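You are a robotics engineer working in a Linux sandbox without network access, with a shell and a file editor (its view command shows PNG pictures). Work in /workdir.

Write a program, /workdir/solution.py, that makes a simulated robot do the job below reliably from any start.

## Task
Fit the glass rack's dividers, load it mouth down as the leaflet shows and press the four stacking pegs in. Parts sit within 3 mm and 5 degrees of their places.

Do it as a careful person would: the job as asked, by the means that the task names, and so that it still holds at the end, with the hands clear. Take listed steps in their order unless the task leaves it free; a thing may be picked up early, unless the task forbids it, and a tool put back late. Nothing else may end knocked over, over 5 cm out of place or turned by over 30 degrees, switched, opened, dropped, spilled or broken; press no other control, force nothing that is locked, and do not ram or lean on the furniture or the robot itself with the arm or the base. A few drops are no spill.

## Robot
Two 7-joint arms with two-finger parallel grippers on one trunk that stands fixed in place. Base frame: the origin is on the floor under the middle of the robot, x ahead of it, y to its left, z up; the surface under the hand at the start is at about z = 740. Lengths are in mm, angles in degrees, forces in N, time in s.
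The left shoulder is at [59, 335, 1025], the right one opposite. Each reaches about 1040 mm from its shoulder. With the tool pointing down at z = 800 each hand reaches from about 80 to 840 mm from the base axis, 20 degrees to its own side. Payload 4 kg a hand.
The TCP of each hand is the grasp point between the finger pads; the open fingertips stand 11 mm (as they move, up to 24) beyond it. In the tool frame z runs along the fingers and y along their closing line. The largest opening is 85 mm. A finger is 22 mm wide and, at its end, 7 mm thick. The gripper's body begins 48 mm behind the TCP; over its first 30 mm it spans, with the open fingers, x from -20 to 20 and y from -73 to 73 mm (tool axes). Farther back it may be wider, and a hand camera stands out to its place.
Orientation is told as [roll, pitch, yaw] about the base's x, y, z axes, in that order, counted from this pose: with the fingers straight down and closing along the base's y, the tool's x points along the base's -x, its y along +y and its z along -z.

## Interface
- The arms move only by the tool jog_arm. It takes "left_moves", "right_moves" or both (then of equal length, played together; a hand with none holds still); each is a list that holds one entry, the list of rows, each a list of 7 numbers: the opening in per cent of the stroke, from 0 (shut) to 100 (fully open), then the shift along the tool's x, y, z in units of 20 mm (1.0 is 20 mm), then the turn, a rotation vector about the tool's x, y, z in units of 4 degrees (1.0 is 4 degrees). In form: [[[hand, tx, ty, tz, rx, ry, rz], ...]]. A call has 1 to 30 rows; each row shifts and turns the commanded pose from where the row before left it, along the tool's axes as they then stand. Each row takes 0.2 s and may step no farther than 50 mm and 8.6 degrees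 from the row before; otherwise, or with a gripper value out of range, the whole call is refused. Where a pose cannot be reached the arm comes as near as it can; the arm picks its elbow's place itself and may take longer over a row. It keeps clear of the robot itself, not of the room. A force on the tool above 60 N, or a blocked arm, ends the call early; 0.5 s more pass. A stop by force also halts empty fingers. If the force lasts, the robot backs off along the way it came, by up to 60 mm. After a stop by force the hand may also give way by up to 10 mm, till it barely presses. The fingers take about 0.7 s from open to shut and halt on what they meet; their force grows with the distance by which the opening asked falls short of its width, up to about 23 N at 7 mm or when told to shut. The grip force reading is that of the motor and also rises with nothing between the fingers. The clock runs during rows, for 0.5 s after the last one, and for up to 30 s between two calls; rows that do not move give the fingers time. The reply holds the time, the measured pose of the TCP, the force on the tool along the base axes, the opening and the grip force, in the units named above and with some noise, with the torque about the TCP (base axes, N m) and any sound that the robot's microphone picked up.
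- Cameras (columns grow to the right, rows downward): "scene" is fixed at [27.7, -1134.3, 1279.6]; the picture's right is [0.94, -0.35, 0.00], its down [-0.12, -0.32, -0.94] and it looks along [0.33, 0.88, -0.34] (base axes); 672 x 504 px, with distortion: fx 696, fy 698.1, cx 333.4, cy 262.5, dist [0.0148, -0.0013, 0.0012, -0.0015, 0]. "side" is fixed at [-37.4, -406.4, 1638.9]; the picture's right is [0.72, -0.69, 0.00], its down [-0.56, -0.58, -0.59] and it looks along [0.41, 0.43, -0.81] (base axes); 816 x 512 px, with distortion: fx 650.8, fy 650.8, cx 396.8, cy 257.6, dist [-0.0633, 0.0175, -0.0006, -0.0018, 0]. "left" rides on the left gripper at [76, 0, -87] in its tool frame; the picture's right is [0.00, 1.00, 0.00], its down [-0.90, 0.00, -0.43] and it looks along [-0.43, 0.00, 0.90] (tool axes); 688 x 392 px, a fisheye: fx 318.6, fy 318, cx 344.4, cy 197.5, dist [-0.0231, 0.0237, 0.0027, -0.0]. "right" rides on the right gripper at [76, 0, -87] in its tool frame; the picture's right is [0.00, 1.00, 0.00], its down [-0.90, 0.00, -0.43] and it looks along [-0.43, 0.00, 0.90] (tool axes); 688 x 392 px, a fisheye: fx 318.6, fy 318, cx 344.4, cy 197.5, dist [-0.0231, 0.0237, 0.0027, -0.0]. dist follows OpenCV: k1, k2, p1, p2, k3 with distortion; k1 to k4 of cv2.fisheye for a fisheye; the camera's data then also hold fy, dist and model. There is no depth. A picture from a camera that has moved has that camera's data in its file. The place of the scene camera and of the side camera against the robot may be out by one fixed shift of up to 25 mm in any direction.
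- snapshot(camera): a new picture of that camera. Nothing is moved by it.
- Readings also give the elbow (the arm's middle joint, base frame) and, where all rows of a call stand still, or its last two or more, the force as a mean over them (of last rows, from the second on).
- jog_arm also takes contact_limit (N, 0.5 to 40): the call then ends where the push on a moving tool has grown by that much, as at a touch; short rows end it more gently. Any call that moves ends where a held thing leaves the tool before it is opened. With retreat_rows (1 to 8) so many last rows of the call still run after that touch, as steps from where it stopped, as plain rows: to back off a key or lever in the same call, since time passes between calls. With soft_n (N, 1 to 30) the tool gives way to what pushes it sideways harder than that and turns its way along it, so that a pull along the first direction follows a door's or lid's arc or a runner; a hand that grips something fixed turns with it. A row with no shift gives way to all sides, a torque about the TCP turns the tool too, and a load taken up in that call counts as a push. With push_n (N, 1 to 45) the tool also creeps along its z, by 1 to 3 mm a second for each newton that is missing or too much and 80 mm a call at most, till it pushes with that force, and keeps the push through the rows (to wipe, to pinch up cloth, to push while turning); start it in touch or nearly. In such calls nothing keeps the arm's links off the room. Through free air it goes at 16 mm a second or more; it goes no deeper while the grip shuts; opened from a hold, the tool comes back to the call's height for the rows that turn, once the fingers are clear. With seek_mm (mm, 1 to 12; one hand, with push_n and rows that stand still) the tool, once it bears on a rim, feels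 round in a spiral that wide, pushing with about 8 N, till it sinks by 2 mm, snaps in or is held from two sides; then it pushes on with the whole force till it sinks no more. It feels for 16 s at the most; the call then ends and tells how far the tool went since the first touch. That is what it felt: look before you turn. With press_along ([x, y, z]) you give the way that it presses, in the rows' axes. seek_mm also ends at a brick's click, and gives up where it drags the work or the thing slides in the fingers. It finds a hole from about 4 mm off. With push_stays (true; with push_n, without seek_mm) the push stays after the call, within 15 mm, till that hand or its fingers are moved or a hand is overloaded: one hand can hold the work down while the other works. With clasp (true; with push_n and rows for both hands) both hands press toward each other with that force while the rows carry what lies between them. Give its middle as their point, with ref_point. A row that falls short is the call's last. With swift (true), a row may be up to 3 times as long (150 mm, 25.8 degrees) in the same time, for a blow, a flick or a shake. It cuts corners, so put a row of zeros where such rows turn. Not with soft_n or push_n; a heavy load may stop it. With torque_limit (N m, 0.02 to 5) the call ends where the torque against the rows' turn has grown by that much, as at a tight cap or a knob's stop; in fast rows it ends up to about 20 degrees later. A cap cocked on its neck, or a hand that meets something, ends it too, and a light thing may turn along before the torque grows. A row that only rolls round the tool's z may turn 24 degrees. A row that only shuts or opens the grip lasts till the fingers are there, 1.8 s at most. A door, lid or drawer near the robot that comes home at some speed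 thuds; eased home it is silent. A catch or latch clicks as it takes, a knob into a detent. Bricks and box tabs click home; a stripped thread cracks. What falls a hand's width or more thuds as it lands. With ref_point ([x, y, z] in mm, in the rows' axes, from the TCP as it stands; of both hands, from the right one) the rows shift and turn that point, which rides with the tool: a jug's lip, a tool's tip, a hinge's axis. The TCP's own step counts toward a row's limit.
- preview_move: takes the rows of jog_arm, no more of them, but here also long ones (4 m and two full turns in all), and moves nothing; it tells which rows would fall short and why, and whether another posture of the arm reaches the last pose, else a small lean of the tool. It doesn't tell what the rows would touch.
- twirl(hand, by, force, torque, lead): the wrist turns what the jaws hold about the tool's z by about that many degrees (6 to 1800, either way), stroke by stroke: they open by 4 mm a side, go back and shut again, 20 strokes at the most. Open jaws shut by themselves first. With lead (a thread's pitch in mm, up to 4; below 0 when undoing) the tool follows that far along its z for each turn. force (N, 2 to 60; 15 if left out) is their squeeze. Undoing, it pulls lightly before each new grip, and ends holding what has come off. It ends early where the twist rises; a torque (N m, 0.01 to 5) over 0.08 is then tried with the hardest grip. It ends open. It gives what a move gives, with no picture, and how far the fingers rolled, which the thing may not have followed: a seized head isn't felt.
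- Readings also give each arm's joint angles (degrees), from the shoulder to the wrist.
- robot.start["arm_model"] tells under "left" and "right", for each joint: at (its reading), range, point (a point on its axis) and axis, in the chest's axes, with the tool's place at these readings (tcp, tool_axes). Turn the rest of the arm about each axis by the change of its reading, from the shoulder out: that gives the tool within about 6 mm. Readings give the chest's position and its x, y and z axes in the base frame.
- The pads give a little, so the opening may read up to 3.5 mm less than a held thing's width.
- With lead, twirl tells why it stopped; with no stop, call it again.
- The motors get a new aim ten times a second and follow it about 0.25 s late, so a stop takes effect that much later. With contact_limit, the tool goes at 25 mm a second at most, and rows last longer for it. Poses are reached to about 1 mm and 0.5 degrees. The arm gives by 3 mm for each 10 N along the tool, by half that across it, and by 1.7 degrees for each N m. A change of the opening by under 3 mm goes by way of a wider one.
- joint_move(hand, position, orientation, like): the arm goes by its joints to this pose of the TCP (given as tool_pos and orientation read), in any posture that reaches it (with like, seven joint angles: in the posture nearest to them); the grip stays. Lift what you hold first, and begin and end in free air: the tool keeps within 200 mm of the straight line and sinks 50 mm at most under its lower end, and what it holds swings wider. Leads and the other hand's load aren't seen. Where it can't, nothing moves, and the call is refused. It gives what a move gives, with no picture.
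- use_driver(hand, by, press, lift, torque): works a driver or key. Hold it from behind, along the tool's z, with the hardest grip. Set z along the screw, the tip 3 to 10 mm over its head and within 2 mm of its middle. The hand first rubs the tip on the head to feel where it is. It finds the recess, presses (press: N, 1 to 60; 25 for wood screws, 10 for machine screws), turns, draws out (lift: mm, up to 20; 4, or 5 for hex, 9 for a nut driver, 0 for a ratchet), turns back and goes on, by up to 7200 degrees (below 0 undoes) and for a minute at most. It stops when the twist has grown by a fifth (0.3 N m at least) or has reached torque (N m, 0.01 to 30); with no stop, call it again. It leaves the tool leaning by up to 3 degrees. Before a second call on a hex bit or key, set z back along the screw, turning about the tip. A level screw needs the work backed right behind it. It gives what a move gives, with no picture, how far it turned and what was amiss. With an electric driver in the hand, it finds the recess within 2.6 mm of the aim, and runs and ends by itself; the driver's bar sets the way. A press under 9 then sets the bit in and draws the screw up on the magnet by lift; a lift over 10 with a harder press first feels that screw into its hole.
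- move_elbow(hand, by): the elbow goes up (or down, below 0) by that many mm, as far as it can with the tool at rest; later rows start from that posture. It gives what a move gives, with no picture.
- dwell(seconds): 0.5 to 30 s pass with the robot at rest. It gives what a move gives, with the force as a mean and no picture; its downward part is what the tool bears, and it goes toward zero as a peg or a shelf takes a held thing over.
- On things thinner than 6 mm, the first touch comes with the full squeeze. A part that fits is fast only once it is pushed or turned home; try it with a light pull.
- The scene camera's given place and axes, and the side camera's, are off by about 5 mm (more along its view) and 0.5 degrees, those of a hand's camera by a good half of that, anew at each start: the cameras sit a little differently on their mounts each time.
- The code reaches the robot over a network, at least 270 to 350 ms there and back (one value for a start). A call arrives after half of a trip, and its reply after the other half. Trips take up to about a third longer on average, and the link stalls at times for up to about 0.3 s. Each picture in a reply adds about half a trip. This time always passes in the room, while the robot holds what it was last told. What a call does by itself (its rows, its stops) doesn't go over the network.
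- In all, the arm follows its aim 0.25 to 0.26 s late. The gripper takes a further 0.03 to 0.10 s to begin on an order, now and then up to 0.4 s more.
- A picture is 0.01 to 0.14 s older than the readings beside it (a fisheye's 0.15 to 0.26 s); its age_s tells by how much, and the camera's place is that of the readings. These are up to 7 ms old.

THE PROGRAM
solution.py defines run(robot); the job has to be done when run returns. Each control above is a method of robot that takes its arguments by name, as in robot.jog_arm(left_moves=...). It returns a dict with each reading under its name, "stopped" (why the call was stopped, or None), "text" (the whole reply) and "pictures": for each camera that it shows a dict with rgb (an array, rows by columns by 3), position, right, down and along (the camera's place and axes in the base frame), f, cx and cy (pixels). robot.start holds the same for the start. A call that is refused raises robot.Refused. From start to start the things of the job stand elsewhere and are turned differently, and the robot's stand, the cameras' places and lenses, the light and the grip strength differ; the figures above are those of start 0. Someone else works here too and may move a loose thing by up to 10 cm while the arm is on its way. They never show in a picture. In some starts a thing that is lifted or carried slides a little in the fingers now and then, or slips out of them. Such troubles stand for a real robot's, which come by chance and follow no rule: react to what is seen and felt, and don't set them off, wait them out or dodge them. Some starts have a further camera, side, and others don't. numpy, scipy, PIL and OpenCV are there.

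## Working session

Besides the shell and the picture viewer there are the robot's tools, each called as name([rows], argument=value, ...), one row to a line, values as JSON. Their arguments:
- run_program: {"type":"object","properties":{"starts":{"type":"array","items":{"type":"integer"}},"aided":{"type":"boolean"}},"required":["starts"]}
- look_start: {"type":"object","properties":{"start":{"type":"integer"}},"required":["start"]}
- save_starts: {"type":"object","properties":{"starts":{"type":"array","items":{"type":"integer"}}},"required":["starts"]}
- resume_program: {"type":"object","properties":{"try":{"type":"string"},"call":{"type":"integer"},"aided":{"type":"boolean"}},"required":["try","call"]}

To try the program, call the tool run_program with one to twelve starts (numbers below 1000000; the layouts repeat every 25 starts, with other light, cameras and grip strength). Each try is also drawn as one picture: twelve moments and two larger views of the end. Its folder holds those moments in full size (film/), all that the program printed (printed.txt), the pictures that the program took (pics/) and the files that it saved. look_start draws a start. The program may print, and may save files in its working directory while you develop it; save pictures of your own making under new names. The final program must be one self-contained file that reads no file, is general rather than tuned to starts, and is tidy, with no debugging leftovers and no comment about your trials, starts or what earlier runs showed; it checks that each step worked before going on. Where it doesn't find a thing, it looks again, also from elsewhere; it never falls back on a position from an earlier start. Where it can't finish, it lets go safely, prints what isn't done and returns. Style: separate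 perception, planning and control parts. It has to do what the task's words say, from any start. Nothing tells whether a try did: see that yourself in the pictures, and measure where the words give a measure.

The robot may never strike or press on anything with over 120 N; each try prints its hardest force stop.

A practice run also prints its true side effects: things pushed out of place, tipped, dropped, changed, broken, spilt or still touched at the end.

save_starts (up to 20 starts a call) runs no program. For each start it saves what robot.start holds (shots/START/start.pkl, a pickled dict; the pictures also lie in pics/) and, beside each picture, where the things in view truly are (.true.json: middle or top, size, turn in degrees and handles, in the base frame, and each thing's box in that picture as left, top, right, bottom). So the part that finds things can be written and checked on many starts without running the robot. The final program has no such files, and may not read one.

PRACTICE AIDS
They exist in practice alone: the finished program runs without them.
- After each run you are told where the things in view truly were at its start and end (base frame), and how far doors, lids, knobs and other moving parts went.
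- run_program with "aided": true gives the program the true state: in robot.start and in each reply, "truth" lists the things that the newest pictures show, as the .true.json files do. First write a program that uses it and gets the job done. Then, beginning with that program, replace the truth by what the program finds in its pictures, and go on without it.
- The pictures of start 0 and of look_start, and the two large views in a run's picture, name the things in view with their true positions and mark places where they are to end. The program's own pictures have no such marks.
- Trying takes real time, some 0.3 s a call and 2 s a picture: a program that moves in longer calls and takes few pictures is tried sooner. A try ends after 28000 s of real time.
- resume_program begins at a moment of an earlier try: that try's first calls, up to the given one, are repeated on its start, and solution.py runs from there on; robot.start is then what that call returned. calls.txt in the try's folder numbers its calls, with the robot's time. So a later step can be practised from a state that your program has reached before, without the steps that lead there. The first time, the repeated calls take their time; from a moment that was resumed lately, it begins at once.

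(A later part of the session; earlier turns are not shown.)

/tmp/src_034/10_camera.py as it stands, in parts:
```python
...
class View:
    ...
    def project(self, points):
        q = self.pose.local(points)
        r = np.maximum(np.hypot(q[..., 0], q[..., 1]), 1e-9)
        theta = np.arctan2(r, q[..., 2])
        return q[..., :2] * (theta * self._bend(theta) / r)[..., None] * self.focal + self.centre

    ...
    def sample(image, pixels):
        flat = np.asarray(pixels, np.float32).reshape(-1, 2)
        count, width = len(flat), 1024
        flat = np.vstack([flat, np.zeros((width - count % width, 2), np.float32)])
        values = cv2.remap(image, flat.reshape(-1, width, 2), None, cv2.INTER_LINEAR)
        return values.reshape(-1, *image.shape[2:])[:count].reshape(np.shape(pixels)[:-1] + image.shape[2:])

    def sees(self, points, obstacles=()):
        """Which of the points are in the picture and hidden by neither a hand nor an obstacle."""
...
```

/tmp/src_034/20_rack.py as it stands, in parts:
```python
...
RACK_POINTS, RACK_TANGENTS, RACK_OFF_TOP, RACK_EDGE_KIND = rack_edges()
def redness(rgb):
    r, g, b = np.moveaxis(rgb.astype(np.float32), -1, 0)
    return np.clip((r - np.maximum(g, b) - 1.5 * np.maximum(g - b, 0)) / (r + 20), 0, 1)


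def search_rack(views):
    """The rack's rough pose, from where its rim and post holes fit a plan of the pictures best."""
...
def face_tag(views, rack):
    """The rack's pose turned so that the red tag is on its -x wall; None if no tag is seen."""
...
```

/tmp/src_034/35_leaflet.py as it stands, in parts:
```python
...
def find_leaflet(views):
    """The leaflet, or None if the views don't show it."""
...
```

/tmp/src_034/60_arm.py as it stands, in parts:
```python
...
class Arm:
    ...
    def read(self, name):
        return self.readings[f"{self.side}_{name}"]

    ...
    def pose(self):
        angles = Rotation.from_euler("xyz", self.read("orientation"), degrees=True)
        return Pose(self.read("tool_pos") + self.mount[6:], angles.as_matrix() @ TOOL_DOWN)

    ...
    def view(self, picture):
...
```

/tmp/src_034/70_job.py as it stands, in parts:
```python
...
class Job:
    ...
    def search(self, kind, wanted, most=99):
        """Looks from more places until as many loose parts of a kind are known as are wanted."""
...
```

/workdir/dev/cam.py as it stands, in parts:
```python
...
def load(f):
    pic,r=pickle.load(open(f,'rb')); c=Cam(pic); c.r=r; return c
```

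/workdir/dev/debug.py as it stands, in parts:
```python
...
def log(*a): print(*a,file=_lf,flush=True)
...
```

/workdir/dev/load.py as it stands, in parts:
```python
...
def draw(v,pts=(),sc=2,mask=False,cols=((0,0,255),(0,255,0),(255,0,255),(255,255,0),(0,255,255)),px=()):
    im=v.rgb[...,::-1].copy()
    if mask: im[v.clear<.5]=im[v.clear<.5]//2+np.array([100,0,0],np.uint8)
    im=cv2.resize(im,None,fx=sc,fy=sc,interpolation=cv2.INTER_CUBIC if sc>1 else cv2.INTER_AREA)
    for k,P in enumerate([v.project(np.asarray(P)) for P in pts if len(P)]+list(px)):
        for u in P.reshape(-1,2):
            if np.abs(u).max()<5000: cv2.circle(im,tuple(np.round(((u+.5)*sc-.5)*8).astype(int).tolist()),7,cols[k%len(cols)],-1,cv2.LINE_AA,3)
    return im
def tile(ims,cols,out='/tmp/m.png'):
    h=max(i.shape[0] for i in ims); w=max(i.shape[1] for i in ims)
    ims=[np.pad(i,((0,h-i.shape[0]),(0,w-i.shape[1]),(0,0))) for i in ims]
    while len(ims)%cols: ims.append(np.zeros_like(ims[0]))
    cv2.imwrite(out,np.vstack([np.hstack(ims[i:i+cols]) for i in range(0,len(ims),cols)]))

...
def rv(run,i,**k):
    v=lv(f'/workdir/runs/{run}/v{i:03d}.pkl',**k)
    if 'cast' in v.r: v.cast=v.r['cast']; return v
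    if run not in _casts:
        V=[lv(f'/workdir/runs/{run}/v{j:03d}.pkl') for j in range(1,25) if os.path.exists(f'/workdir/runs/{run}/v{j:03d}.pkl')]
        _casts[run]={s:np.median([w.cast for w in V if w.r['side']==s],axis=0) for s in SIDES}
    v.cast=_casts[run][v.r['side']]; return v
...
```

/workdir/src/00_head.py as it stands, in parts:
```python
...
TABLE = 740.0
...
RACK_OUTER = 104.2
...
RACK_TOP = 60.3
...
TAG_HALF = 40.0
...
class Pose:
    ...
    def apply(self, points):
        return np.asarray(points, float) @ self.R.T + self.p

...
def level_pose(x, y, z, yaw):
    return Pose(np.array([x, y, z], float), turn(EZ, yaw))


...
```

```bash
cd /workdir && cat src/10_camera.py src/20_rack.py src/35_leaflet.py; cat dev/load.py
```

```text
# ======================================================================================
# Perception
# ======================================================================================

# The share of a model's edges that has to lie on the picture's.
RACK_FIT = 0.6
SURE_RACK_FIT = 0.8
FAINT_FIT = 0.3
GOOD_FIT = 0.45
DOUBTFUL_FIT = 0.55
SURE_FIT = 0.65


class View:
    """One picture of a hand's fisheye camera, with the camera's place and what hides the scene."""

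    def __init__(self, picture, hand_solids, mount):
        self.rgb = np.ascontiguousarray(picture["rgb"])
        u, _, vt = np.linalg.svd(np.array([picture[k] for k in ("right", "down", "along")], float).T)
        self.told = Pose(np.array(picture["position"], float), u @ vt)
        self.focal = np.array([picture["f"], picture.get("fy", picture["f"])], float)
        self.centre = np.array([picture["cx"], picture["cy"]], float)
        self.lens = np.array(picture["dist"], float)
        self._tints = {}
        self.set_mount(mount)
        self.grey = self.rgb.astype(np.float32).mean(axis=2)
        self.clear = self._clear_of(hand_solids)
        self.cast = self._colour_cast()

    def set_mount(self, mount):
        """mount: the camera's true shift and turn on its hand, and the shift of all that its arm reads."""
        self.pose = (self.told @ Pose(np.array(mount[:3]), from_rotvec(mount[3:6]))).shifted(mount[6:])

    def _colour_cast(self):
        """The camera's colour cast as this picture shows it; most of what it shows is grey."""
        plain = self.rgb[(self.clear > 0) & (self.rgb.min(axis=2) > 30) & (self.rgb.max(axis=2) < 245)][::7]
        plain = np.vstack([plain[np.ptp(plain, axis=1) < 0.3 * plain.max(axis=1)], np.ones(3)])
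        return np.median(plain / plain.mean(axis=1, keepdims=True), axis=0)

    @cached_property
    def colour(self):
        return (self.rgb / self.cast).astype(np.float32)

    def tint(self, kind):
        """Two images of a kind's colour: how surely each pixel has it, from 0 to 1, and how much of it."""
        if HUES[kind] not in self._tints:
            images = self._hue(*HUES[kind]) if HUES[kind] else self._veil()
            self._tints[HUES[kind]] = [image.astype(np.float32) for image in images]
        return self._tints[HUES[kind]]

    def _hue(self, low, high):
        hue = cv2.cvtColor(self.colour / 255, cv2.COLOR_RGB2HSV)[..., 0]
        chroma = np.ptp(self.colour, axis=2) / (self.colour.max(axis=2) + 25)
        sure = np.clip(1 + np.minimum(hue - low, high - hue) / 6, 0, 1) * np.clip((chroma - 0.1) / 0.2, 0, 1)
        return sure, self.colour @ np.cos(np.radians((low + high) / 2 - np.array([0, 120, 240])))

    def _veil(self):
        """Clear glass makes grey things slightly green; before vivid or glaring ones that cannot be told."""
        soft = cv2.GaussianBlur(self.colour, (0, 0), 1.5)
        green = soft @ np.array([-0.55, 1, -0.45]) / (soft.mean(axis=2) + 10)
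        untold = (np.ptp(soft, axis=2) > 0.2 * soft.max(axis=2)) | (self.rgb.max(axis=2) > 250)
        return np.where(untold, 0.35, np.clip((green - 0.006) / 0.008, 0, 1)), green

    @cached_property
    def grain(self):
        """The way that edges run at each pixel, as a doubled angle's cosine and sine, faint edges included."""
        smooth = cv2.GaussianBlur(self.colour, (0, 0), 1.0)
        gx, gy = (cv2.Sobel(smooth, cv2.CV_32F, *axis, scale=0.125) for axis in ((1, 0), (0, 1)))
        xx, yy, xy = (gx * gx).mean(axis=2), (gy * gy).mean(axis=2), (gx * gy).mean(axis=2)
        return np.dstack([xx - yy, 2 * xy]) * (self.clear / (xx + yy + 1.5))[..., None]

    def _bend(self, theta):
        t2, k = theta * theta, self.lens
        return 1 + t2 * (k[0] + t2 * (k[1] + t2 * (k[2] + t2 * k[3])))

    def project(self, points):
        q = self.pose.local(points)
        r = np.maximum(np.hypot(q[..., 0], q[..., 1]), 1e-9)
        theta = np.arctan2(r, q[..., 2])
        return q[..., :2] * (theta * self._bend(theta) / r)[..., None] * self.focal + self.centre

    def rays(self, pixels):
        m = (np.asarray(pixels, float) - self.centre) / self.focal
        bent = np.maximum(np.hypot(m[..., 0], m[..., 1]), 1e-9)
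        theta = bent
        for _ in range(6):
            theta = bent / self._bend(theta)
        q = np.concatenate([m * (np.sin(theta) / bent)[..., None], np.cos(theta)[..., None]], -1)
        return q @ self.pose.R.T

    def on_level(self, pixels, z):
        d = self.rays(pixels)
        return self.pose.p + d * ((z - self.pose.p[2]) / np.minimum(d[..., 2], -1e-3))[..., None]

    def cover(self, solids, grow=0):
        """The mask of the pixels that these convex solids, each given by points, cover."""
        mask = np.zeros(self.rgb.shape[:2], np.uint8)
        for points in solids:
            if self.pose.local(points)[:, 2].min() > 1.0:
                hull = cv2.convexHull(np.round(self.project(points) * 8).astype(np.int32))
                cv2.fillConvexPoly(mask, hull, 1, shift=3)
        return cv2.dilate(mask, np.ones((2 * grow + 1,) * 2, np.uint8)) if grow else mask

    def _clear_of(self, hand_solids):
        hidden = self.cover(hand_solids, grow=4)
        rows, cols = np.indices(hidden.shape)
        hidden[np.hypot(cols - self.centre[0], rows - self.centre[1]) > 338] = 1
        hidden[:2] = hidden[-2:] = 1
        return (1 - hidden).astype(np.float32)

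    @staticmethod
    def sample(image, pixels):
        flat = np.asarray(pixels, np.float32).reshape(-1, 2)
        count, width = len(flat), 1024
        flat = np.vstack([flat, np.zeros((width - count % width, 2), np.float32)])
        values = cv2.remap(image, flat.reshape(-1, width, 2), None, cv2.INTER_LINEAR)
        return values.reshape(-1, *image.shape[2:])[:count].reshape(np.shape(pixels)[:-1] + image.shape[2:])

    def sees(self, points, obstacles=()):
        """Which of the points are in the picture and hidden by neither a hand nor an obstacle."""
        seen = self.sample(self.clear, self.project(points)) > 0.99
        if len(obstacles) and seen.any():
            lines = points[:, None] + unit(self.pose.p - points)[:, None] * np.arange(5.0, 130, 3.5)[:, None]
            for obstacle in obstacles:
                near = seen & (obstacle.distance(lines[:, 2::5]).min(axis=1) < 11)
                seen[near] = obstacle.distance(lines[near]).min(axis=1) > 1.0
        return seen

    def normals(self, points, tangents, outward):
        """Pixels of edge points and the edges' normals in the picture, signed as outward."""
        pixels = self.project(points)
        along = unit(self.project(points + 0.5 * tangents) - pixels)
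        normal = along[:, ::-1] * [1, -1]
        side = np.sum((self.project(points + 0.5 * outward) - pixels) * normal, axis=1)
        return pixels, normal * np.where(side < 0, -1, 1)[:, None]

    def edge_offsets(self, image, pixels, normals, reach, sign, least):
        """Searches along the normals for the nearest clear step of the image.

        sign is -1 where the image must fall along the normal, 1 where rise, 0 for either.
        Gives each step's offset in pixels and whether there is one.
        """
        steps = np.arange(-reach - 1.5, reach + 1.6, 0.5)
        line = pixels[:, None] + steps[None, :, None] * normals[:, None]
        beside = normals[:, None, ::-1] * [1, -1]
        profile = sum(self.sample(image, line + k * beside) for k in (-1, 0, 1)) / 3
        slope = profile[:, 4:] - profile[:, :-4]
        sign = np.broadcast_to(sign, len(pixels))[:, None]
        slope = np.where(sign == 0, np.abs(slope), slope * sign)
        mid = slope[:, 1:-1]
        peak = (mid >= slope[:, :-2]) & (mid > slope[:, 2:]) & (mid > least)
        merit = peak * np.sqrt(np.maximum(mid, 0)) * np.exp(-0.5 * (steps[3:-3] / (0.7 * reach)) ** 2)
        best, rows = merit.argmax(axis=1), np.arange(len(pixels))
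        a, b, c = (slope[rows, best + k] for k in range(3))
        offset = steps[3:-3][best] + 0.25 * (a - c) / np.minimum(a - 2 * b + c, -1e-9)
        free = self.sample(self.clear, line[:, [0, len(steps) // 2, -1]]).min(axis=1) > 0.99
        return offset, (merit[rows, best] > 0) & free


# ---- The rack

def rack_edges():
    """Points on the edges of the rack's top, their tangents and the way off the top face."""
    rows = []
    for quarter in range(4):
        Q = turn(EZ, 90 * quarter)
        side = []
        for s in np.arange(-90.0, 90.1, 4.0):
            if quarter == 2 and abs(s) < TAG_HALF + 3:
                continue
            if abs(abs(s) - GUIDE) > 8:
                side.append(([RACK_INNER, s, RACK_WALL], EY, -EX, 0))
            side.append(([RACK_OUTER, s, RACK_WALL], EY, EX, 1))
        for s in np.arange(-7.5, 7.6, 2.5):
            side.append(([RACK_HALF, POST + s, RACK_TOP], EY, EX, 2))
            side.append(([POST + s, RACK_HALF, RACK_TOP], EX, EY, 2))
        for a in np.radians(np.arange(0, 360, 20)):
            out = np.array([np.cos(a), np.sin(a), 0])
            side.append(([POST, POST, RACK_TOP] + POST_HOLE * out, np.cross(EZ, out), -out, 3))
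        rows += [(Q @ p, Q @ t, Q @ o, k) for p, t, o, k in side]
    return tuple(np.array(column) for column in zip(*rows))


RACK_POINTS, RACK_TANGENTS, RACK_OFF_TOP, RACK_EDGE_KIND = rack_edges()


def redness(rgb):
    r, g, b = np.moveaxis(rgb.astype(np.float32), -1, 0)
    return np.clip((r - np.maximum(g, b) - 1.5 * np.maximum(g - b, 0)) / (r + 20), 0, 1)


def search_rack(views):
    """The rack's rough pose, from where its rim and post holes fit a plan of the pictures best."""
    step, span = 2.0, 480.0
    middle = np.array([560.0, 0.0, TABLE + RACK_WALL])
    u, v = np.meshgrid(np.arange(-span, span, step), np.arange(-span, span, step))
    plans = []
    for view in views:
        pixels = view.project(middle + np.stack([u, v, 0 * u], -1))
        plans.append((view, view.sample(np.log(cv2.GaussianBlur(view.grey, (0, 0), 0.8) + 12), pixels),
                      view.sample(view.clear, pixels)))
    rim, post = round((RACK_INNER + RACK_OUTER) / 2 / step), round(POST / step)
    best = (-np.inf, None)
    for yaw in np.arange(-45.0, 45.0, 2.0):
        warp = cv2.getRotationMatrix2D((span / step, span / step), yaw, 1.0)
        walls, holes = [np.zeros_like(u, np.float32) for _ in range(2)], np.zeros_like(u, np.float32)
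        for view, grey, clear in plans:
            grey, clear = (cv2.warpAffine(a, warp, a.shape[::-1]) for a in (grey, clear))
            clear = cv2.erode(clear, np.ones((7, 7), np.uint8))
            eye = (view.pose.p - middle) @ turn(EZ, yaw)
            for axis, ahead in ((1, eye[0] > u), (0, eye[1] > v)):
                face = np.where(ahead, np.roll(grey, -3, axis), np.roll(grey, 3, axis))
                walls[axis] += np.tanh((grey - face) / 0.2) * clear
            ring = np.minimum.reduce([np.roll(grey, k, axis) for k in (-4, 4) for axis in (0, 1)])
            holes += np.clip((ring - grey) / 0.4, 0, 1) * clear
        score = sum(np.roll(cv2.blur(walls[axis], (1, 90) if axis else (90, 1)), k, axis)
                    for axis in (0, 1) for k in (-rim, rim))
        holes = cv2.dilate(holes, np.ones((3, 3), np.uint8))
        score += 0.5 * sum(np.roll(holes, (j, k), (0, 1)) for j in (-post, post) for k in (-post, post))
        score[np.hypot(u, v) > span - 180] = -np.inf
        at = np.unravel_index(score.argmax(), score.shape)
        if score[at] > best[0]:
            x, y, _ = middle + turn(EZ, yaw) @ [u[at], v[at], 0]
            best = (score[at], level_pose(x, y, TABLE, yaw))
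    return best[1]


def face_tag(views, rack):
    """The rack's pose turned so that the red tag is on its -x wall; None if no tag is seen."""
    along = np.arange(-TAG_HALF + 8, TAG_HALF - 7, 4.0)
    tag = np.array([[-RACK_OUTER + d, s, RACK_TOP] for s in along for d in (1.0, 3.0)])
    poses = [rack @ level_pose(0, 0, 0, 90 * quarter) for quarter in range(4)]
    red = [max(float(np.mean(redness(view.sample(view.rgb, view.project(pose.apply(tag))))
                             * view.sees(pose.apply(tag)))) for view in views) for pose in poses]
    second, first = sorted(red)[-2:]
    return poses[int(np.argmax(red))] if first > max(0.06, 2 * second) else None


def search_known_rack(views, known):
    """The rough pose of a rack that may have been moved; where its tag is not seen, it has not been turned round."""
    rack = search_rack(views)
    return face_tag(views, rack) or level_pose(*rack.p, known.yaw + wrap(rack.yaw - known.yaw, 90))


def rack_matches(view, rack, reach, seen=True):
    """The model's edge points found in this view: indices, pixels, normals; and how many were sought."""
    points, off = rack.apply(RACK_POINTS), RACK_OFF_TOP @ rack.R.T
    pixels, normals = view.normals(points, RACK_TANGENTS @ rack.R.T, off)
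    facing = np.sum(unit(view.pose.p - points) * off, axis=1)
    darker = (facing > 0.08) | (RACK_EDGE_KIND == 3)
    offset, found = view.edge_offsets(view.grey, pixels, normals, reach, np.where(darker, -1, 0), 7.0)
    sought = seen & view.sees(points) & (darker | (facing < -0.01))
    index = np.flatnonzero(found & sought)
    return index, (pixels + offset[:, None] * normals)[index], normals[index], int(sought.sum())


def rack_errors(view, rack, match):
    index, pixels, normals, _ = match
    return np.sum((view.project(rack.apply(RACK_POINTS[index])) - pixels) * normals, axis=1)


def fit_rack(views, rack, obstacles=(), reaches=(4, 2.5, 2)):
    """Refines the rack's pose. Gives it and the share of its sought edges that lie where it says."""
    seen = [view.sees(rack.apply(RACK_POINTS), obstacles) for view in views]
    state = np.array([*rack.p[:2], rack.yaw])
    for reach in reaches:
        pose = level_pose(*state[:2], rack.p[2], state[2])
        matches = [rack_matches(view, pose, reach, s) for view, s in zip(views, seen)]
        if sum(len(m[0]) for m in matches) < 30:
            return rack, 0.0

        def errors(s):
            moved = level_pose(s[0], s[1], rack.p[2], s[2])
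            return np.concatenate([rack_errors(v, moved, m) for v, m in zip(views, matches)])

        state = least_squares(errors, state, loss="cauchy", f_scale=reach / 5).x
    share = np.sum(np.abs(errors(state)) < 0.9) / sum(m[3] for m in matches)
    return level_pose(*state[:2], rack.p[2], state[2]), float(share)


def rack_shift(view, rack, span=12.0):
    """The shift and turn of the rack that lay its model best on this one view's edges."""
    smooth = np.log(cv2.GaussianBlur(view.grey, (0, 0), 1.3) + 12)
    slope = np.dstack([cv2.Sobel(smooth, cv2.CV_32F, *axis, scale=0.125) * view.clear for axis in ((1, 0), (0, 1))])
    off = RACK_OFF_TOP @ rack.R.T
    points = rack.apply(RACK_POINTS)
    _, normals = view.normals(points, RACK_TANGENTS @ rack.R.T, off)
    darker = (np.sum(unit(view.pose.p - points) * off, axis=1) > 0.08) | (RACK_EDGE_KIND == 3)
    best = np.zeros(4)
    for step, reach in ((1.5, (span, span, 9, 1.5)), (0.75, (1.5, 1.5, 3, 0.75))):
        ranges = [np.arange(-r, r + 0.01, step * k) for r, k in zip(reach, (1, 1, 2, 1))]
        trials = best + np.array(list(itertools.product(*ranges)))
        swing = np.cross(EZ, points - rack.p) * np.pi / 180
        moved = points + trials[:, None, :3] + trials[:, None, 3:] * swing
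        across = np.tanh(np.sum(view.sample(slope, view.project(moved)) * normals, axis=2) / 0.04)
        best = trials[np.where(darker, -across, 0.5 * np.abs(across)).sum(axis=1).argmax()]
    return best


def fit_mount(views, rack):
    """Finds how the camera truly sits on its hand, from views of the rack taken from several sides.

    Gives the mount, the rack's pose and the share of edges that fit in the worst view.
    """
    start = np.array([0, 0, 0, 0, 0, 0, *rack.p[:2], TABLE, rack.yaw, 0.0])
    spread = np.array([4, 4, 4, 0.5, 0.5, 0.5, 1e3, 1e3, 0.6, 1e3, 0.5])

    def place(s):
        for view in views:
            view.set_mount(np.append(s[:6], np.zeros(3)))
        return level_pose(*s[6:10])

    rack = place(start)
    seen = [level_pose(*(rack.p + shift[:3]), rack.yaw + shift[3]) for shift in (rack_shift(v, rack) for v in views)]
    matches = [rack_matches(view, pose, 3) for view, pose in zip(views, seen)]
    state = start
    for reach in (3, 2.5, 2, 2):
        def each(s):
            pose = place(s)
            return [rack_errors(v, pose, m) + s[10] for v, m in zip(views, matches)]

        state = least_squares(lambda s: np.concatenate(each(s) + [(s - start) / spread]),
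                              state, loss="soft_l1", f_scale=0.4).x
        pose = place(state)
        matches = [rack_matches(view, pose, reach) for view in views]
    share = min(np.sum(np.abs(e) < 0.9) / max(m[3], 1) for e, m in zip(each(state), matches))
    return state[:6], place(state), float(share)


# ---- The trays

def find_tray(views, guesses):
    """Lays a tray's outline on the step from its dark rim to the table, near one of the guesses."""
    shares = np.linspace(-0.9, 0.9, 15)
    out = np.repeat([EX, -EX, EY, -EY], len(shares), axis=0)
    outline = (out + np.tile(shares, 4)[:, None] * np.cross(EZ, out)) * [*TRAY_HALF, 0]
    greys = [np.log(view.grey + 12) for view in views]
    for step, reach in ((5.0, 9), (1.0, 4)):
        steps = step * np.arange(-reach, reach + 1)
        trials = [guess @ level_pose(x, y, 0, yaw) for guess in guesses
                  for x, y, yaw in itertools.product(steps, steps, step * np.linspace(-0.8, 0.8, 5))]
        points = np.array([trial.apply(outline) for trial in trials])
        away = np.array([out @ trial.R.T for trial in trials])
        scores = np.zeros(len(trials))
        for view, grey in zip(views, greys):
            edge = points + TRAY_RIM * EZ * (np.sum((view.pose.p - points) * away, axis=2, keepdims=True) < 0)
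            inner, outer = (view.project(edge + side * (1 + step / 2) * away) for side in (-1, 1))
            rise = np.tanh((view.sample(grey, outer) - view.sample(grey, inner)) / 0.7)
            scores += np.sum(rise * view.sample(view.clear, inner) * view.sample(view.clear, outer), axis=1)
        guesses = [trials[scores.argmax()]]
    return guesses[0]


# ---- The leaflet

def page_points(rows):
    return np.array([(a, b, 0.0) for a, b in rows])


def leaflet_contrast(views, poses):
    """How much darker than the paper round them the page's drawings look, for each pose of the leaflet."""
    a, b = PAGE_PLAN
    ink = page_points([(a + i, b + j) for i in (-24, 0, 24) for j in (-24, 0, 24)]
                      + [(-101 + i, 50 + j) for i in (-20, 0, 20) for j in (-8, 8)]
                      + [(i, 128) for i in (-160, -142, -60, -42, 42, 58)])
    paper = page_points([(a + i, b + j) for i in (-44, 44) for j in (-22, 0, 22)]
                        + [(i, j) for i in (-185, -160, -38, -15, 20, 175) for j in (30, 70)]
                        + [(i, j) for i in (-100, 0, 125, 175) for j in (115, 150)])
    pages = [Leaflet(pose).page for pose in poses]
    origins, axes = np.array([page.p for page in pages]), np.array([page.R for page in pages])
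    points = origins[:, None] + np.einsum("nij,mj->nmi", axes, np.vstack([ink, paper]))
    score = np.zeros(len(poses))
    for view in views:
        pixels = view.project(points)
        shade = view.sample(np.log(cv2.GaussianBlur(view.grey, (0, 0), 2.5) + 12), pixels)
        seen = view.sample(view.clear, pixels)
        white = np.sum((shade * seen)[:, len(ink):], axis=1) / np.maximum(seen[:, len(ink):].sum(axis=1), 1)
        darker = white[:, None] - shade
        score += np.sum((np.clip(darker, -0.4, 0.4) * seen)[:, :len(ink)], axis=1)
        score -= np.sum((np.minimum(np.abs(darker), 0.4) * seen)[:, len(ink):], axis=1) * 1.5
    return score / len(ink)


def leaflet_lines(views, poses):
    """How well the edges of the views run along the page's rules and borders, for each pose of the leaflet."""
    across = [(a, b) for b in (PAGE_FOOT, 13.5, 101, 189) for a in np.arange(-190.0, 191, 20)]
    upward = [(a, b) for a in (-PAGE_HALF, -201.3, 0, 201.3, PAGE_HALF) for b in np.arange(20.0, 100, 8)]
    upward += [(a, b) for a in (-PAGE_HALF, -100.6, 0, 100.6, PAGE_HALF) for b in np.arange(110.0, 270, 16)]
    points, tangents = page_points(across + upward), np.array([EX] * len(across) + [EY] * len(upward))
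    pages = [Leaflet(pose).page for pose in poses]
    here, ahead = (np.array([page.apply(p) for page in pages]) for p in (points, points + tangents))
    return sum(grain_along(view, here, ahead - here).mean(axis=1) for view in views)


def find_leaflet(views):
    """The leaflet, or None if the views don't show it."""
    def best(score, around, *ranges):
        poses = [level_pose(around.p[0] + x, around.p[1] + y, TABLE, around.yaw + yaw)
                 for x, y, yaw in itertools.product(*(np.arange(-r, r + 0.01, step) for r, step in ranges))]
        scores = score(views, poses)
        return poses[int(scores.argmax())], scores.max()

    pose, _ = best(leaflet_contrast, level_pose(680, 0, TABLE, 0), (200, 8), (240, 10), (12, 6))
    pose, contrast = best(leaflet_contrast, pose, (9, 3), (12, 3), (6, 2))
    pose, _ = best(leaflet_lines, pose, (6, 1.5), (6, 1.5), (3, 1))
    return Leaflet(pose) if contrast > 0.12 else None


def read_plan(views, leaflet):
    """Which glass the leaflet's plan shows in each cell, keyed by the cell's x and y in the rack; None if unclear."""
    plan = {}
    for row, column in itertools.product((1, 0, -1), repeat=2):
        dot = page_points([PAGE_PLAN]) + PAGE_CELL * np.array([-column, row, 0]) + 2.5 * circle(6)
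        points = leaflet.page.apply(dot)
        shares = {kind: max(np.mean(view.sample(view.tint(kind)[0], view.project(points)) * view.sees(points))
                            for view in views) for kind in ("green", "brass")}
        kind = max(shares, key=shares.get)
        plan[row * CELL, column * CELL] = kind if shares[kind] > 0.5 else "clear"
    return plan if all(list(plan.values()).count(kind) == COUNT[kind] for kind in GLASSES) else None
import glob,pickle,sys,os,time,json
for _f in sorted(glob.glob('/workdir/src/*.py')): exec(compile(open(_f).read(),_f,'exec'))
np.set_printoptions(suppress=True,linewidth=170,precision=2)
Z6=np.zeros(9)
def rp(r,side): return Pose(np.array(r[side+'_tool_pos'],float),Rotation.from_euler('xyz',r[side+'_orientation'],degrees=True).as_matrix()@TOOL_DOWN)
CAL=pickle.load(open('/workdir/dev/cal007.pkl','rb'))
def v7(s,i): return lv(f'/workdir/runs/007_start{s}/v{i:03d}.pkl',mount=CAL[s,'left' if 2<=i<=10 else 'right'])
def lv(f,side='left',mount=None,w=None):
    pic,r=pickle.load(open(f,'rb'))
    if isinstance(pic['rgb'],bytes):
        pic['rgb']=cv2.imdecode(np.frombuffer(pic['rgb'],np.uint8),1)[...,::-1]; side=r['side']
        if mount is None: mount=r['mount']
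    if mount is None: mount=Z6
    mount=np.r_[mount,np.zeros(9-len(mount))]; T=rp(r,side).shifted(mount[6:]); w=r.get(side+'_grip_width',85) if w is None else w
    v=None
    if 'other_mount' in r:
        A=Arm(None,side,r); B=Arm(None,'left' if side=='right' else 'right',r); A.other=B; A.mount=mount; B.mount=r['other_mount']; v=A.view(pic)
    v=v or View(pic,[T.apply(p) for p in finger_parts(w)],mount); v.tool=T; v.r=r; return v
def sv(s):
    d=pickle.load(open(f'/workdir/shots/{s}/start.pkl','rb')); return [View(d['pictures'][c],[rp(d,c).apply(p) for p in finger_parts(85)],Z6) for c in ('left','right')]
def draw(v,pts=(),sc=2,mask=False,cols=((0,0,255),(0,255,0),(255,0,255),(255,255,0),(0,255,255)),px=()):
    im=v.rgb[...,::-1].copy()
    if mask: im[v.clear<.5]=im[v.clear<.5]//2+np.array([100,0,0],np.uint8)
    im=cv2.resize(im,None,fx=sc,fy=sc,interpolation=cv2.INTER_CUBIC if sc>1 else cv2.INTER_AREA)
    for k,P in enumerate([v.project(np.asarray(P)) for P in pts if len(P)]+list(px)):
        for u in P.reshape(-1,2):
            if np.abs(u).max()<5000: cv2.circle(im,tuple(np.round(((u+.5)*sc-.5)*8).astype(int).tolist()),7,cols[k%len(cols)],-1,cv2.LINE_AA,3)
    return im
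def tile(ims,cols,out='/tmp/m.png'):
    h=max(i.shape[0] for i in ims); w=max(i.shape[1] for i in ims)
    ims=[np.pad(i,((0,h-i.shape[0]),(0,w-i.shape[1]),(0,0))) for i in ims]
    while len(ims)%cols: ims.append(np.zeros_like(ims[0]))
    cv2.imwrite(out,np.vstack([np.hstack(ims[i:i+cols]) for i in range(0,len(ims),cols)]))

def pe(v,part):
    p,t,o,rim,vis=part_edges(part,v.pose.p); return p[vis]
def crop(v,im,sc,P,m=25):
    u=v.project(np.asarray(P).reshape(-1,3)); a=np.maximum(u.min(0)-m,0); b=u.max(0)+m
    return im[int(a[1]*sc):int(b[1]*sc),int(a[0]*sc):int(b[0]*sc)]

_casts={}
def rv(run,i,**k):
    v=lv(f'/workdir/runs/{run}/v{i:03d}.pkl',**k)
    if 'cast' in v.r: v.cast=v.r['cast']; return v
    if run not in _casts:
        V=[lv(f'/workdir/runs/{run}/v{j:03d}.pkl') for j in range(1,25) if os.path.exists(f'/workdir/runs/{run}/v{j:03d}.pkl')]
        _casts[run]={s:np.median([w.cast for w in V if w.r['side']==s],axis=0) for s in SIDES}
    v.cast=_casts[run][v.r['side']]; return v
def scene_of(v):
    d=v.r['scene']; T=lambda t: None if t is None else Pose(*t); sc=Scene()
    sc.rack=T(d['rack']); sc.leaflet=d['leaflet'] and Leaflet(T(d['leaflet']))
    sc.places=[Place(k,T(a),T(b)) for k,a,b in d['places']]; sc.loose=[Part(k,T(a)) for k,a in d['loose']]
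    sc.fittings=[Block(T(a),h) for a,h in d.get('fittings',[])]; sc.trays=[T(t) for t in d.get('trays',[])]
    sc.load=d['load'] and (d['load'][0],d['load'][1],T(d['load'][2])); return sc
def ov(v,sc=1,scene=None):
    S=scene or scene_of(v); P=[pe(v,p) for p in S.things()]
    return draw(v,[np.vstack(P)[::2] if P else []],sc=sc)
def survey_views(run,idx=range(3,19)):
    v24=rv(run,24); mts={v24.r['side']:v24.r['mount'],('left' if v24.r['side']=='right' else 'right'):v24.r['other_mount']}
    return [rv(run,i,mount=mts[rv(run,i).r['side']]) for i in idx], scene_of(rv(run,19))
def ortho(v,frame,half,sc=2):
    a,b=np.meshgrid(np.arange(-half[0],half[0],1/sc),np.arange(-half[1],half[1],1/sc))
    return v.sample(v.rgb,v.project(frame.apply(np.stack([a,b,0*a],-1))))[...,::-1].copy()
```

```bash
cd /workdir && cat > /tmp/a1.py <<'E'
exec(open('/workdir/dev/load.py').read())
V=[rv('035_start168',i) for i in range(1,5)]
for n in (2,3,4):
    r=search_rack(V[:n]); print(n, r.p, r.yaw, face_tag(V[:n],r), find_leaflet(V[:n]))
    along = np.arange(-TAG_HALF + 8, TAG_HALF - 7, 4.0)
    tag = np.array([[-RACK_OUTER + d, s, RACK_TOP] for s in along for d in (1.0, 3.0)])
    poses = [r @ level_pose(0, 0, 0, 90 * quarter) for quarter in range(4)]
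    print([[round(float(np.mean(redness(view.sample(view.rgb, view.project(pose.apply(tag))))* view.sees(pose.apply(tag)))),3) for view in V[:n]] for pose in poses])
tile([draw(v,[r.apply(RACK_POINTS)[::2]],sc=1) for v in V],2)
E
python3 /tmp/a1.py
```

```text
2 [610.66 -11.36 740.  ] 3.0000000000000004 Pose(p=array([610.66, -11.36, 740.  ]), R=array([[ 0.05,  1.  ,  0.  ],
       [-1.  ,  0.05,  0.  ],
       [ 0.  ,  0.  ,  1.  ]])) None
[[0.0, 0.0], [0.0, 0.0], [0.0, 0.0], [0.422, 0.49]]
3 [608.56  -9.47 740.  ] 3.0000000000000004 Pose(p=array([608.56,  -9.47, 740.  ]), R=array([[ 0.05,  1.  ,  0.  ],
       [-1.  ,  0.05,  0.  ],
       [ 0.  ,  0.  ,  1.  ]])) None
[[0.0, 0.0, 0.0], [0.0, 0.0, 0.0], [0.0, 0.0, 0.0], [0.408, 0.552, 0.0]]
4 [608.46  -7.47 740.  ] 3.0000000000000004 Pose(p=array([608.46,  -7.47, 740.  ]), R=array([[ 0.05,  1.  ,  0.  ],
       [-1.  ,  0.05,  0.  ],
       [ 0.  ,  0.  ,  1.  ]])) None
[[0.0, 0.0, 0.0, 0.0], [0.0, 0.0, 0.0, 0.0], [0.0, 0.0, 0.0, 0.0], [0.378, 0.506, 0.0, 0.554]]
```

View /tmp/m.png

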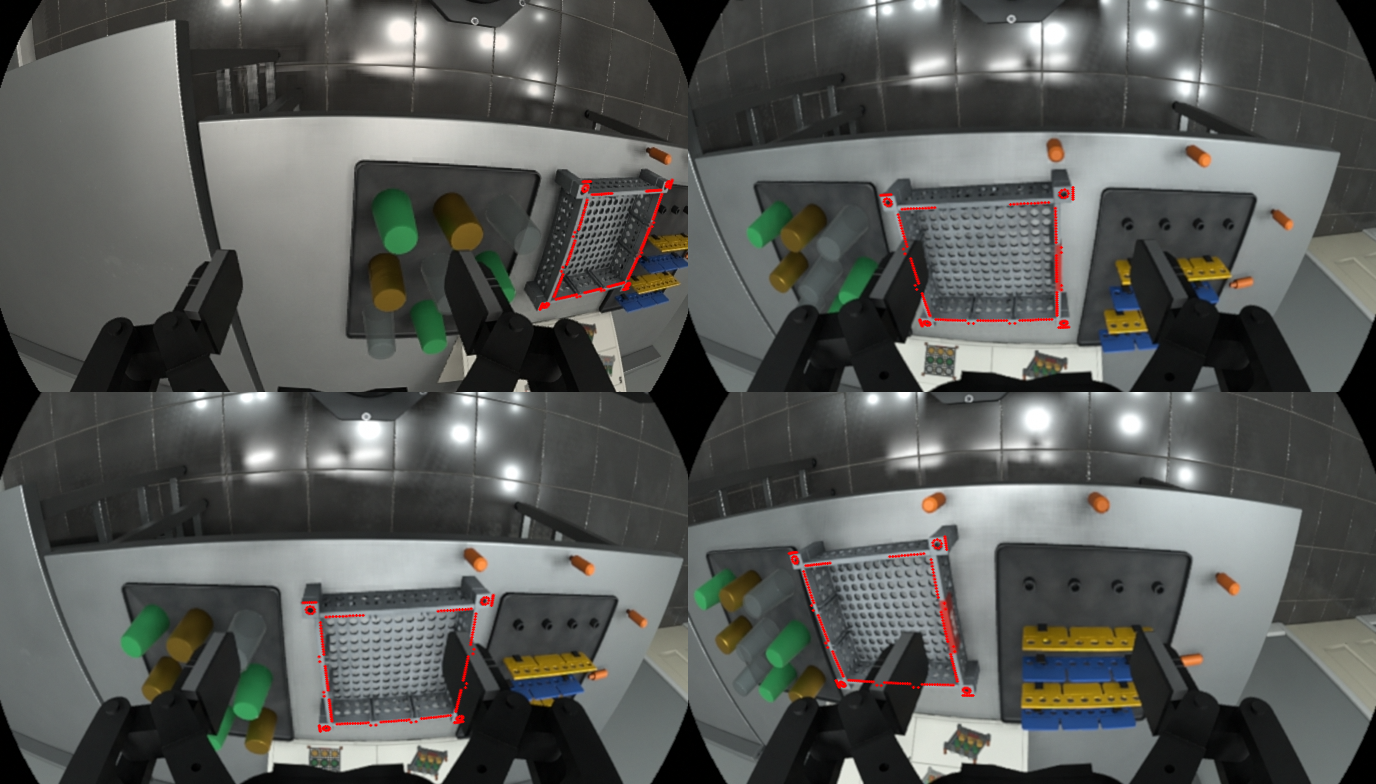

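```bash
cd /workdir && cat > /tmp/a2.py <<'E'
exec(open('/workdir/dev/load.py').read())
import re
def fl(views):
    def best(score, around, *ranges):
        poses = [level_pose(around.p[0] + x, around.p[1] + y, TABLE, around.yaw + yaw)
                 for x, y, yaw in itertools.product(*(np.arange(-r, r + 0.01, step) for r, step in ranges))]
        scores = score(views, poses)
        return poses[int(scores.argmax())], scores.max()
    pose, _ = best(leaflet_contrast, level_pose(680, 0, TABLE, 0), (200, 8), (240, 10), (12, 6))
    pose, contrast = best(leaflet_contrast, pose, (9, 3), (12, 3), (6, 2))
    return pose,contrast
seen={}
for d in sorted(glob.glob('/workdir/runs/0[23]*_start*'),reverse=True):
    s=int(d.split('start')[1]); run=d.split('/')[-1]
    if not os.path.exists(d+'/v002.pkl') or not os.path.exists(d+'/log.txt'): continue
    L=open(d+'/log.txt').read()
    m=re.search(r'SURVEY leaflet (.*)',L)
    if not m and s!=168: continue
    if seen.get(s%25,0)>=(12 if s%25==18 else 1): continue
    seen[s%25]=seen.get(s%25,0)+1
    V=[rv(run,i) for i in (1,2)]
    p,c=fl(V); print(run,s%25,p.p[:2],round(p.yaw),round(c,2),'|',m and m.group(1)[:50],flush=True)
E
python3 /tmp/a2.py
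```

```text
035_start99 24 [712. -84.] -2 0.33 | [723. -94. 740.] ax[  0   0 100] yaw0.0
035_start98 23 [ 709. -100.] 0 0.28 | [ 717. -104.  740.] ax[  0   0 100] yaw0.0
035_start97 22 [616.  -3.] 0 0.57 | [617.5   3.  740. ] ax[  0   0 100] yaw0.0
035_start96 21 [616.  36.] -2 0.65 | [621.  34. 740.] ax[  0   0 100] yaw-2.0
035_start95 20 [619.  -7.] 0 0.52 | [619.  -6. 740.] ax[  0   0 100] yaw1.0
035_start94 19 [565. -57.] 0 0.52 | [573.  -51.5 740. ] ax[  0   0 100] yaw1.0
035_start43 18 [826. -13.] -2 0.27 | [840.  -14.5 740. ] ax[  0   0 100] yaw-3.0
035_start268 18 [829. -13.] 0 0.29 | [835.5 -14.5 740. ] ax[  0   0 100] yaw-2.0
035_start243 18 [830. -14.] 0 0.27 | [835.5 -14.5 740. ] ax[  0   0 100] yaw-2.0
035_start218 18 [817. -16.] -2 0.22 | [839.  -14.5 740. ] ax[  0   0 100] yaw-2.0
035_start193 18 [843. -20.] 0 0.27 | [835.5 -14.5 740. ] ax[  0   0 100] yaw-2.0
035_start168 18 [805. -10.] -6 0.12 | None
033_start93 18 [821. -14.] -2 0.22 | [839. -13. 740.] ax[  0   0 100] yaw-5.0
033_start68 18 [824. -16.] 0 0.26 | [835.5 -16.  740. ] ax[  0   0 100] yaw-2.0
033_start43 18 [832. -13.] -4 0.27 | [840.  -14.5 740. ] ax[  0   0 100] yaw-3.0
033_start18 18 [831. -20.] 2 0.28 | [835.5 -14.5 740. ] ax[  0   0 100] yaw-2.0
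033_start143 18 [824. -13.] 0 0.26 | [839.  -11.5 740. ] ax[  0   0 100] yaw-5.0
033_start118 18 [797. -13.] -6 0.12 | [839.  -14.5 740. ] ax[  0   0 100] yaw-3.0
026_start242 17 [613.  -7.] 0 0.53 | [613.   -8.5 740. ] ax[  0   0 100] yaw1.0
026_start241 16 [619. -47.] 0 0.44 | [618. -50. 740.] ax[  0   0 100] yaw0.0
026_start240 15 [592.  47.] -4 0.65 | [587.  50. 740.] ax[  0   0 100] yaw-4.0
026_start239 14 [674. -44.] -2 0.39 | [673.5 -54.5 740. ] ax[  0   0 100] yaw-1.0
026_start238 13 [669. 110.] 0 0.54 | [674. 113. 740.] ax[  0   0 100] yaw-3.0
026_start237 12 [667.   3.] 0 0.57 | [672.   0. 740.] ax[  0   0 100] yaw0.0
025_start211 11 [720.   0.] 0 0.53 | [721.    2.5 740. ] ax[  0   0 100] yaw0.0
025_start210 10 [675. -17.] 2 0.48 | [674. -10. 740.] ax[  0   0 100] yaw-1.0
025_start209 9 [717.  50.] -4 0.6 | [717.   51.5 740. ] ax[  0   0 100] yaw0.0
025_start208 8 [670.  96.] 0 0.63 | [668.5 100.  740. ] ax[  0   0 100] yaw0.0
025_start207 7 [659. -50.] -2 0.38 | [666.  -48.5 740. ] ax[  0   0 100] yaw-1.0
025_start206 6 [667.  46.] 0 0.65 | [669.  50. 740.] ax[  0   0 100] yaw-0.0
025_start205 5 [728. -49.] 4 0.3 | [725. -46. 740.] ax[  0   0 100] yaw-1.0
025_start204 4 [725. -90.] -2 0.26 | [722. -97. 740.] ax[  0   0 100] yaw-3.0
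025_start203 3 [624.  57.] -2 0.69 | [621.5  57.  740. ] ax[  0   0 100] yaw-3.0
025_start202 2 [670.  43.] 0 0.68 | [672.5  50.  740. ] ax[  0   0 100] yaw-3.0
025_start201 1 [712.  14.] -4 0.55 | [714.  17. 740.] ax[  0   0 100] yaw-3.0
025_start200 0 [574.  -1.] 0 0.57 | [576.   0. 740.] ax[  0   0 100] yaw-1.0
```

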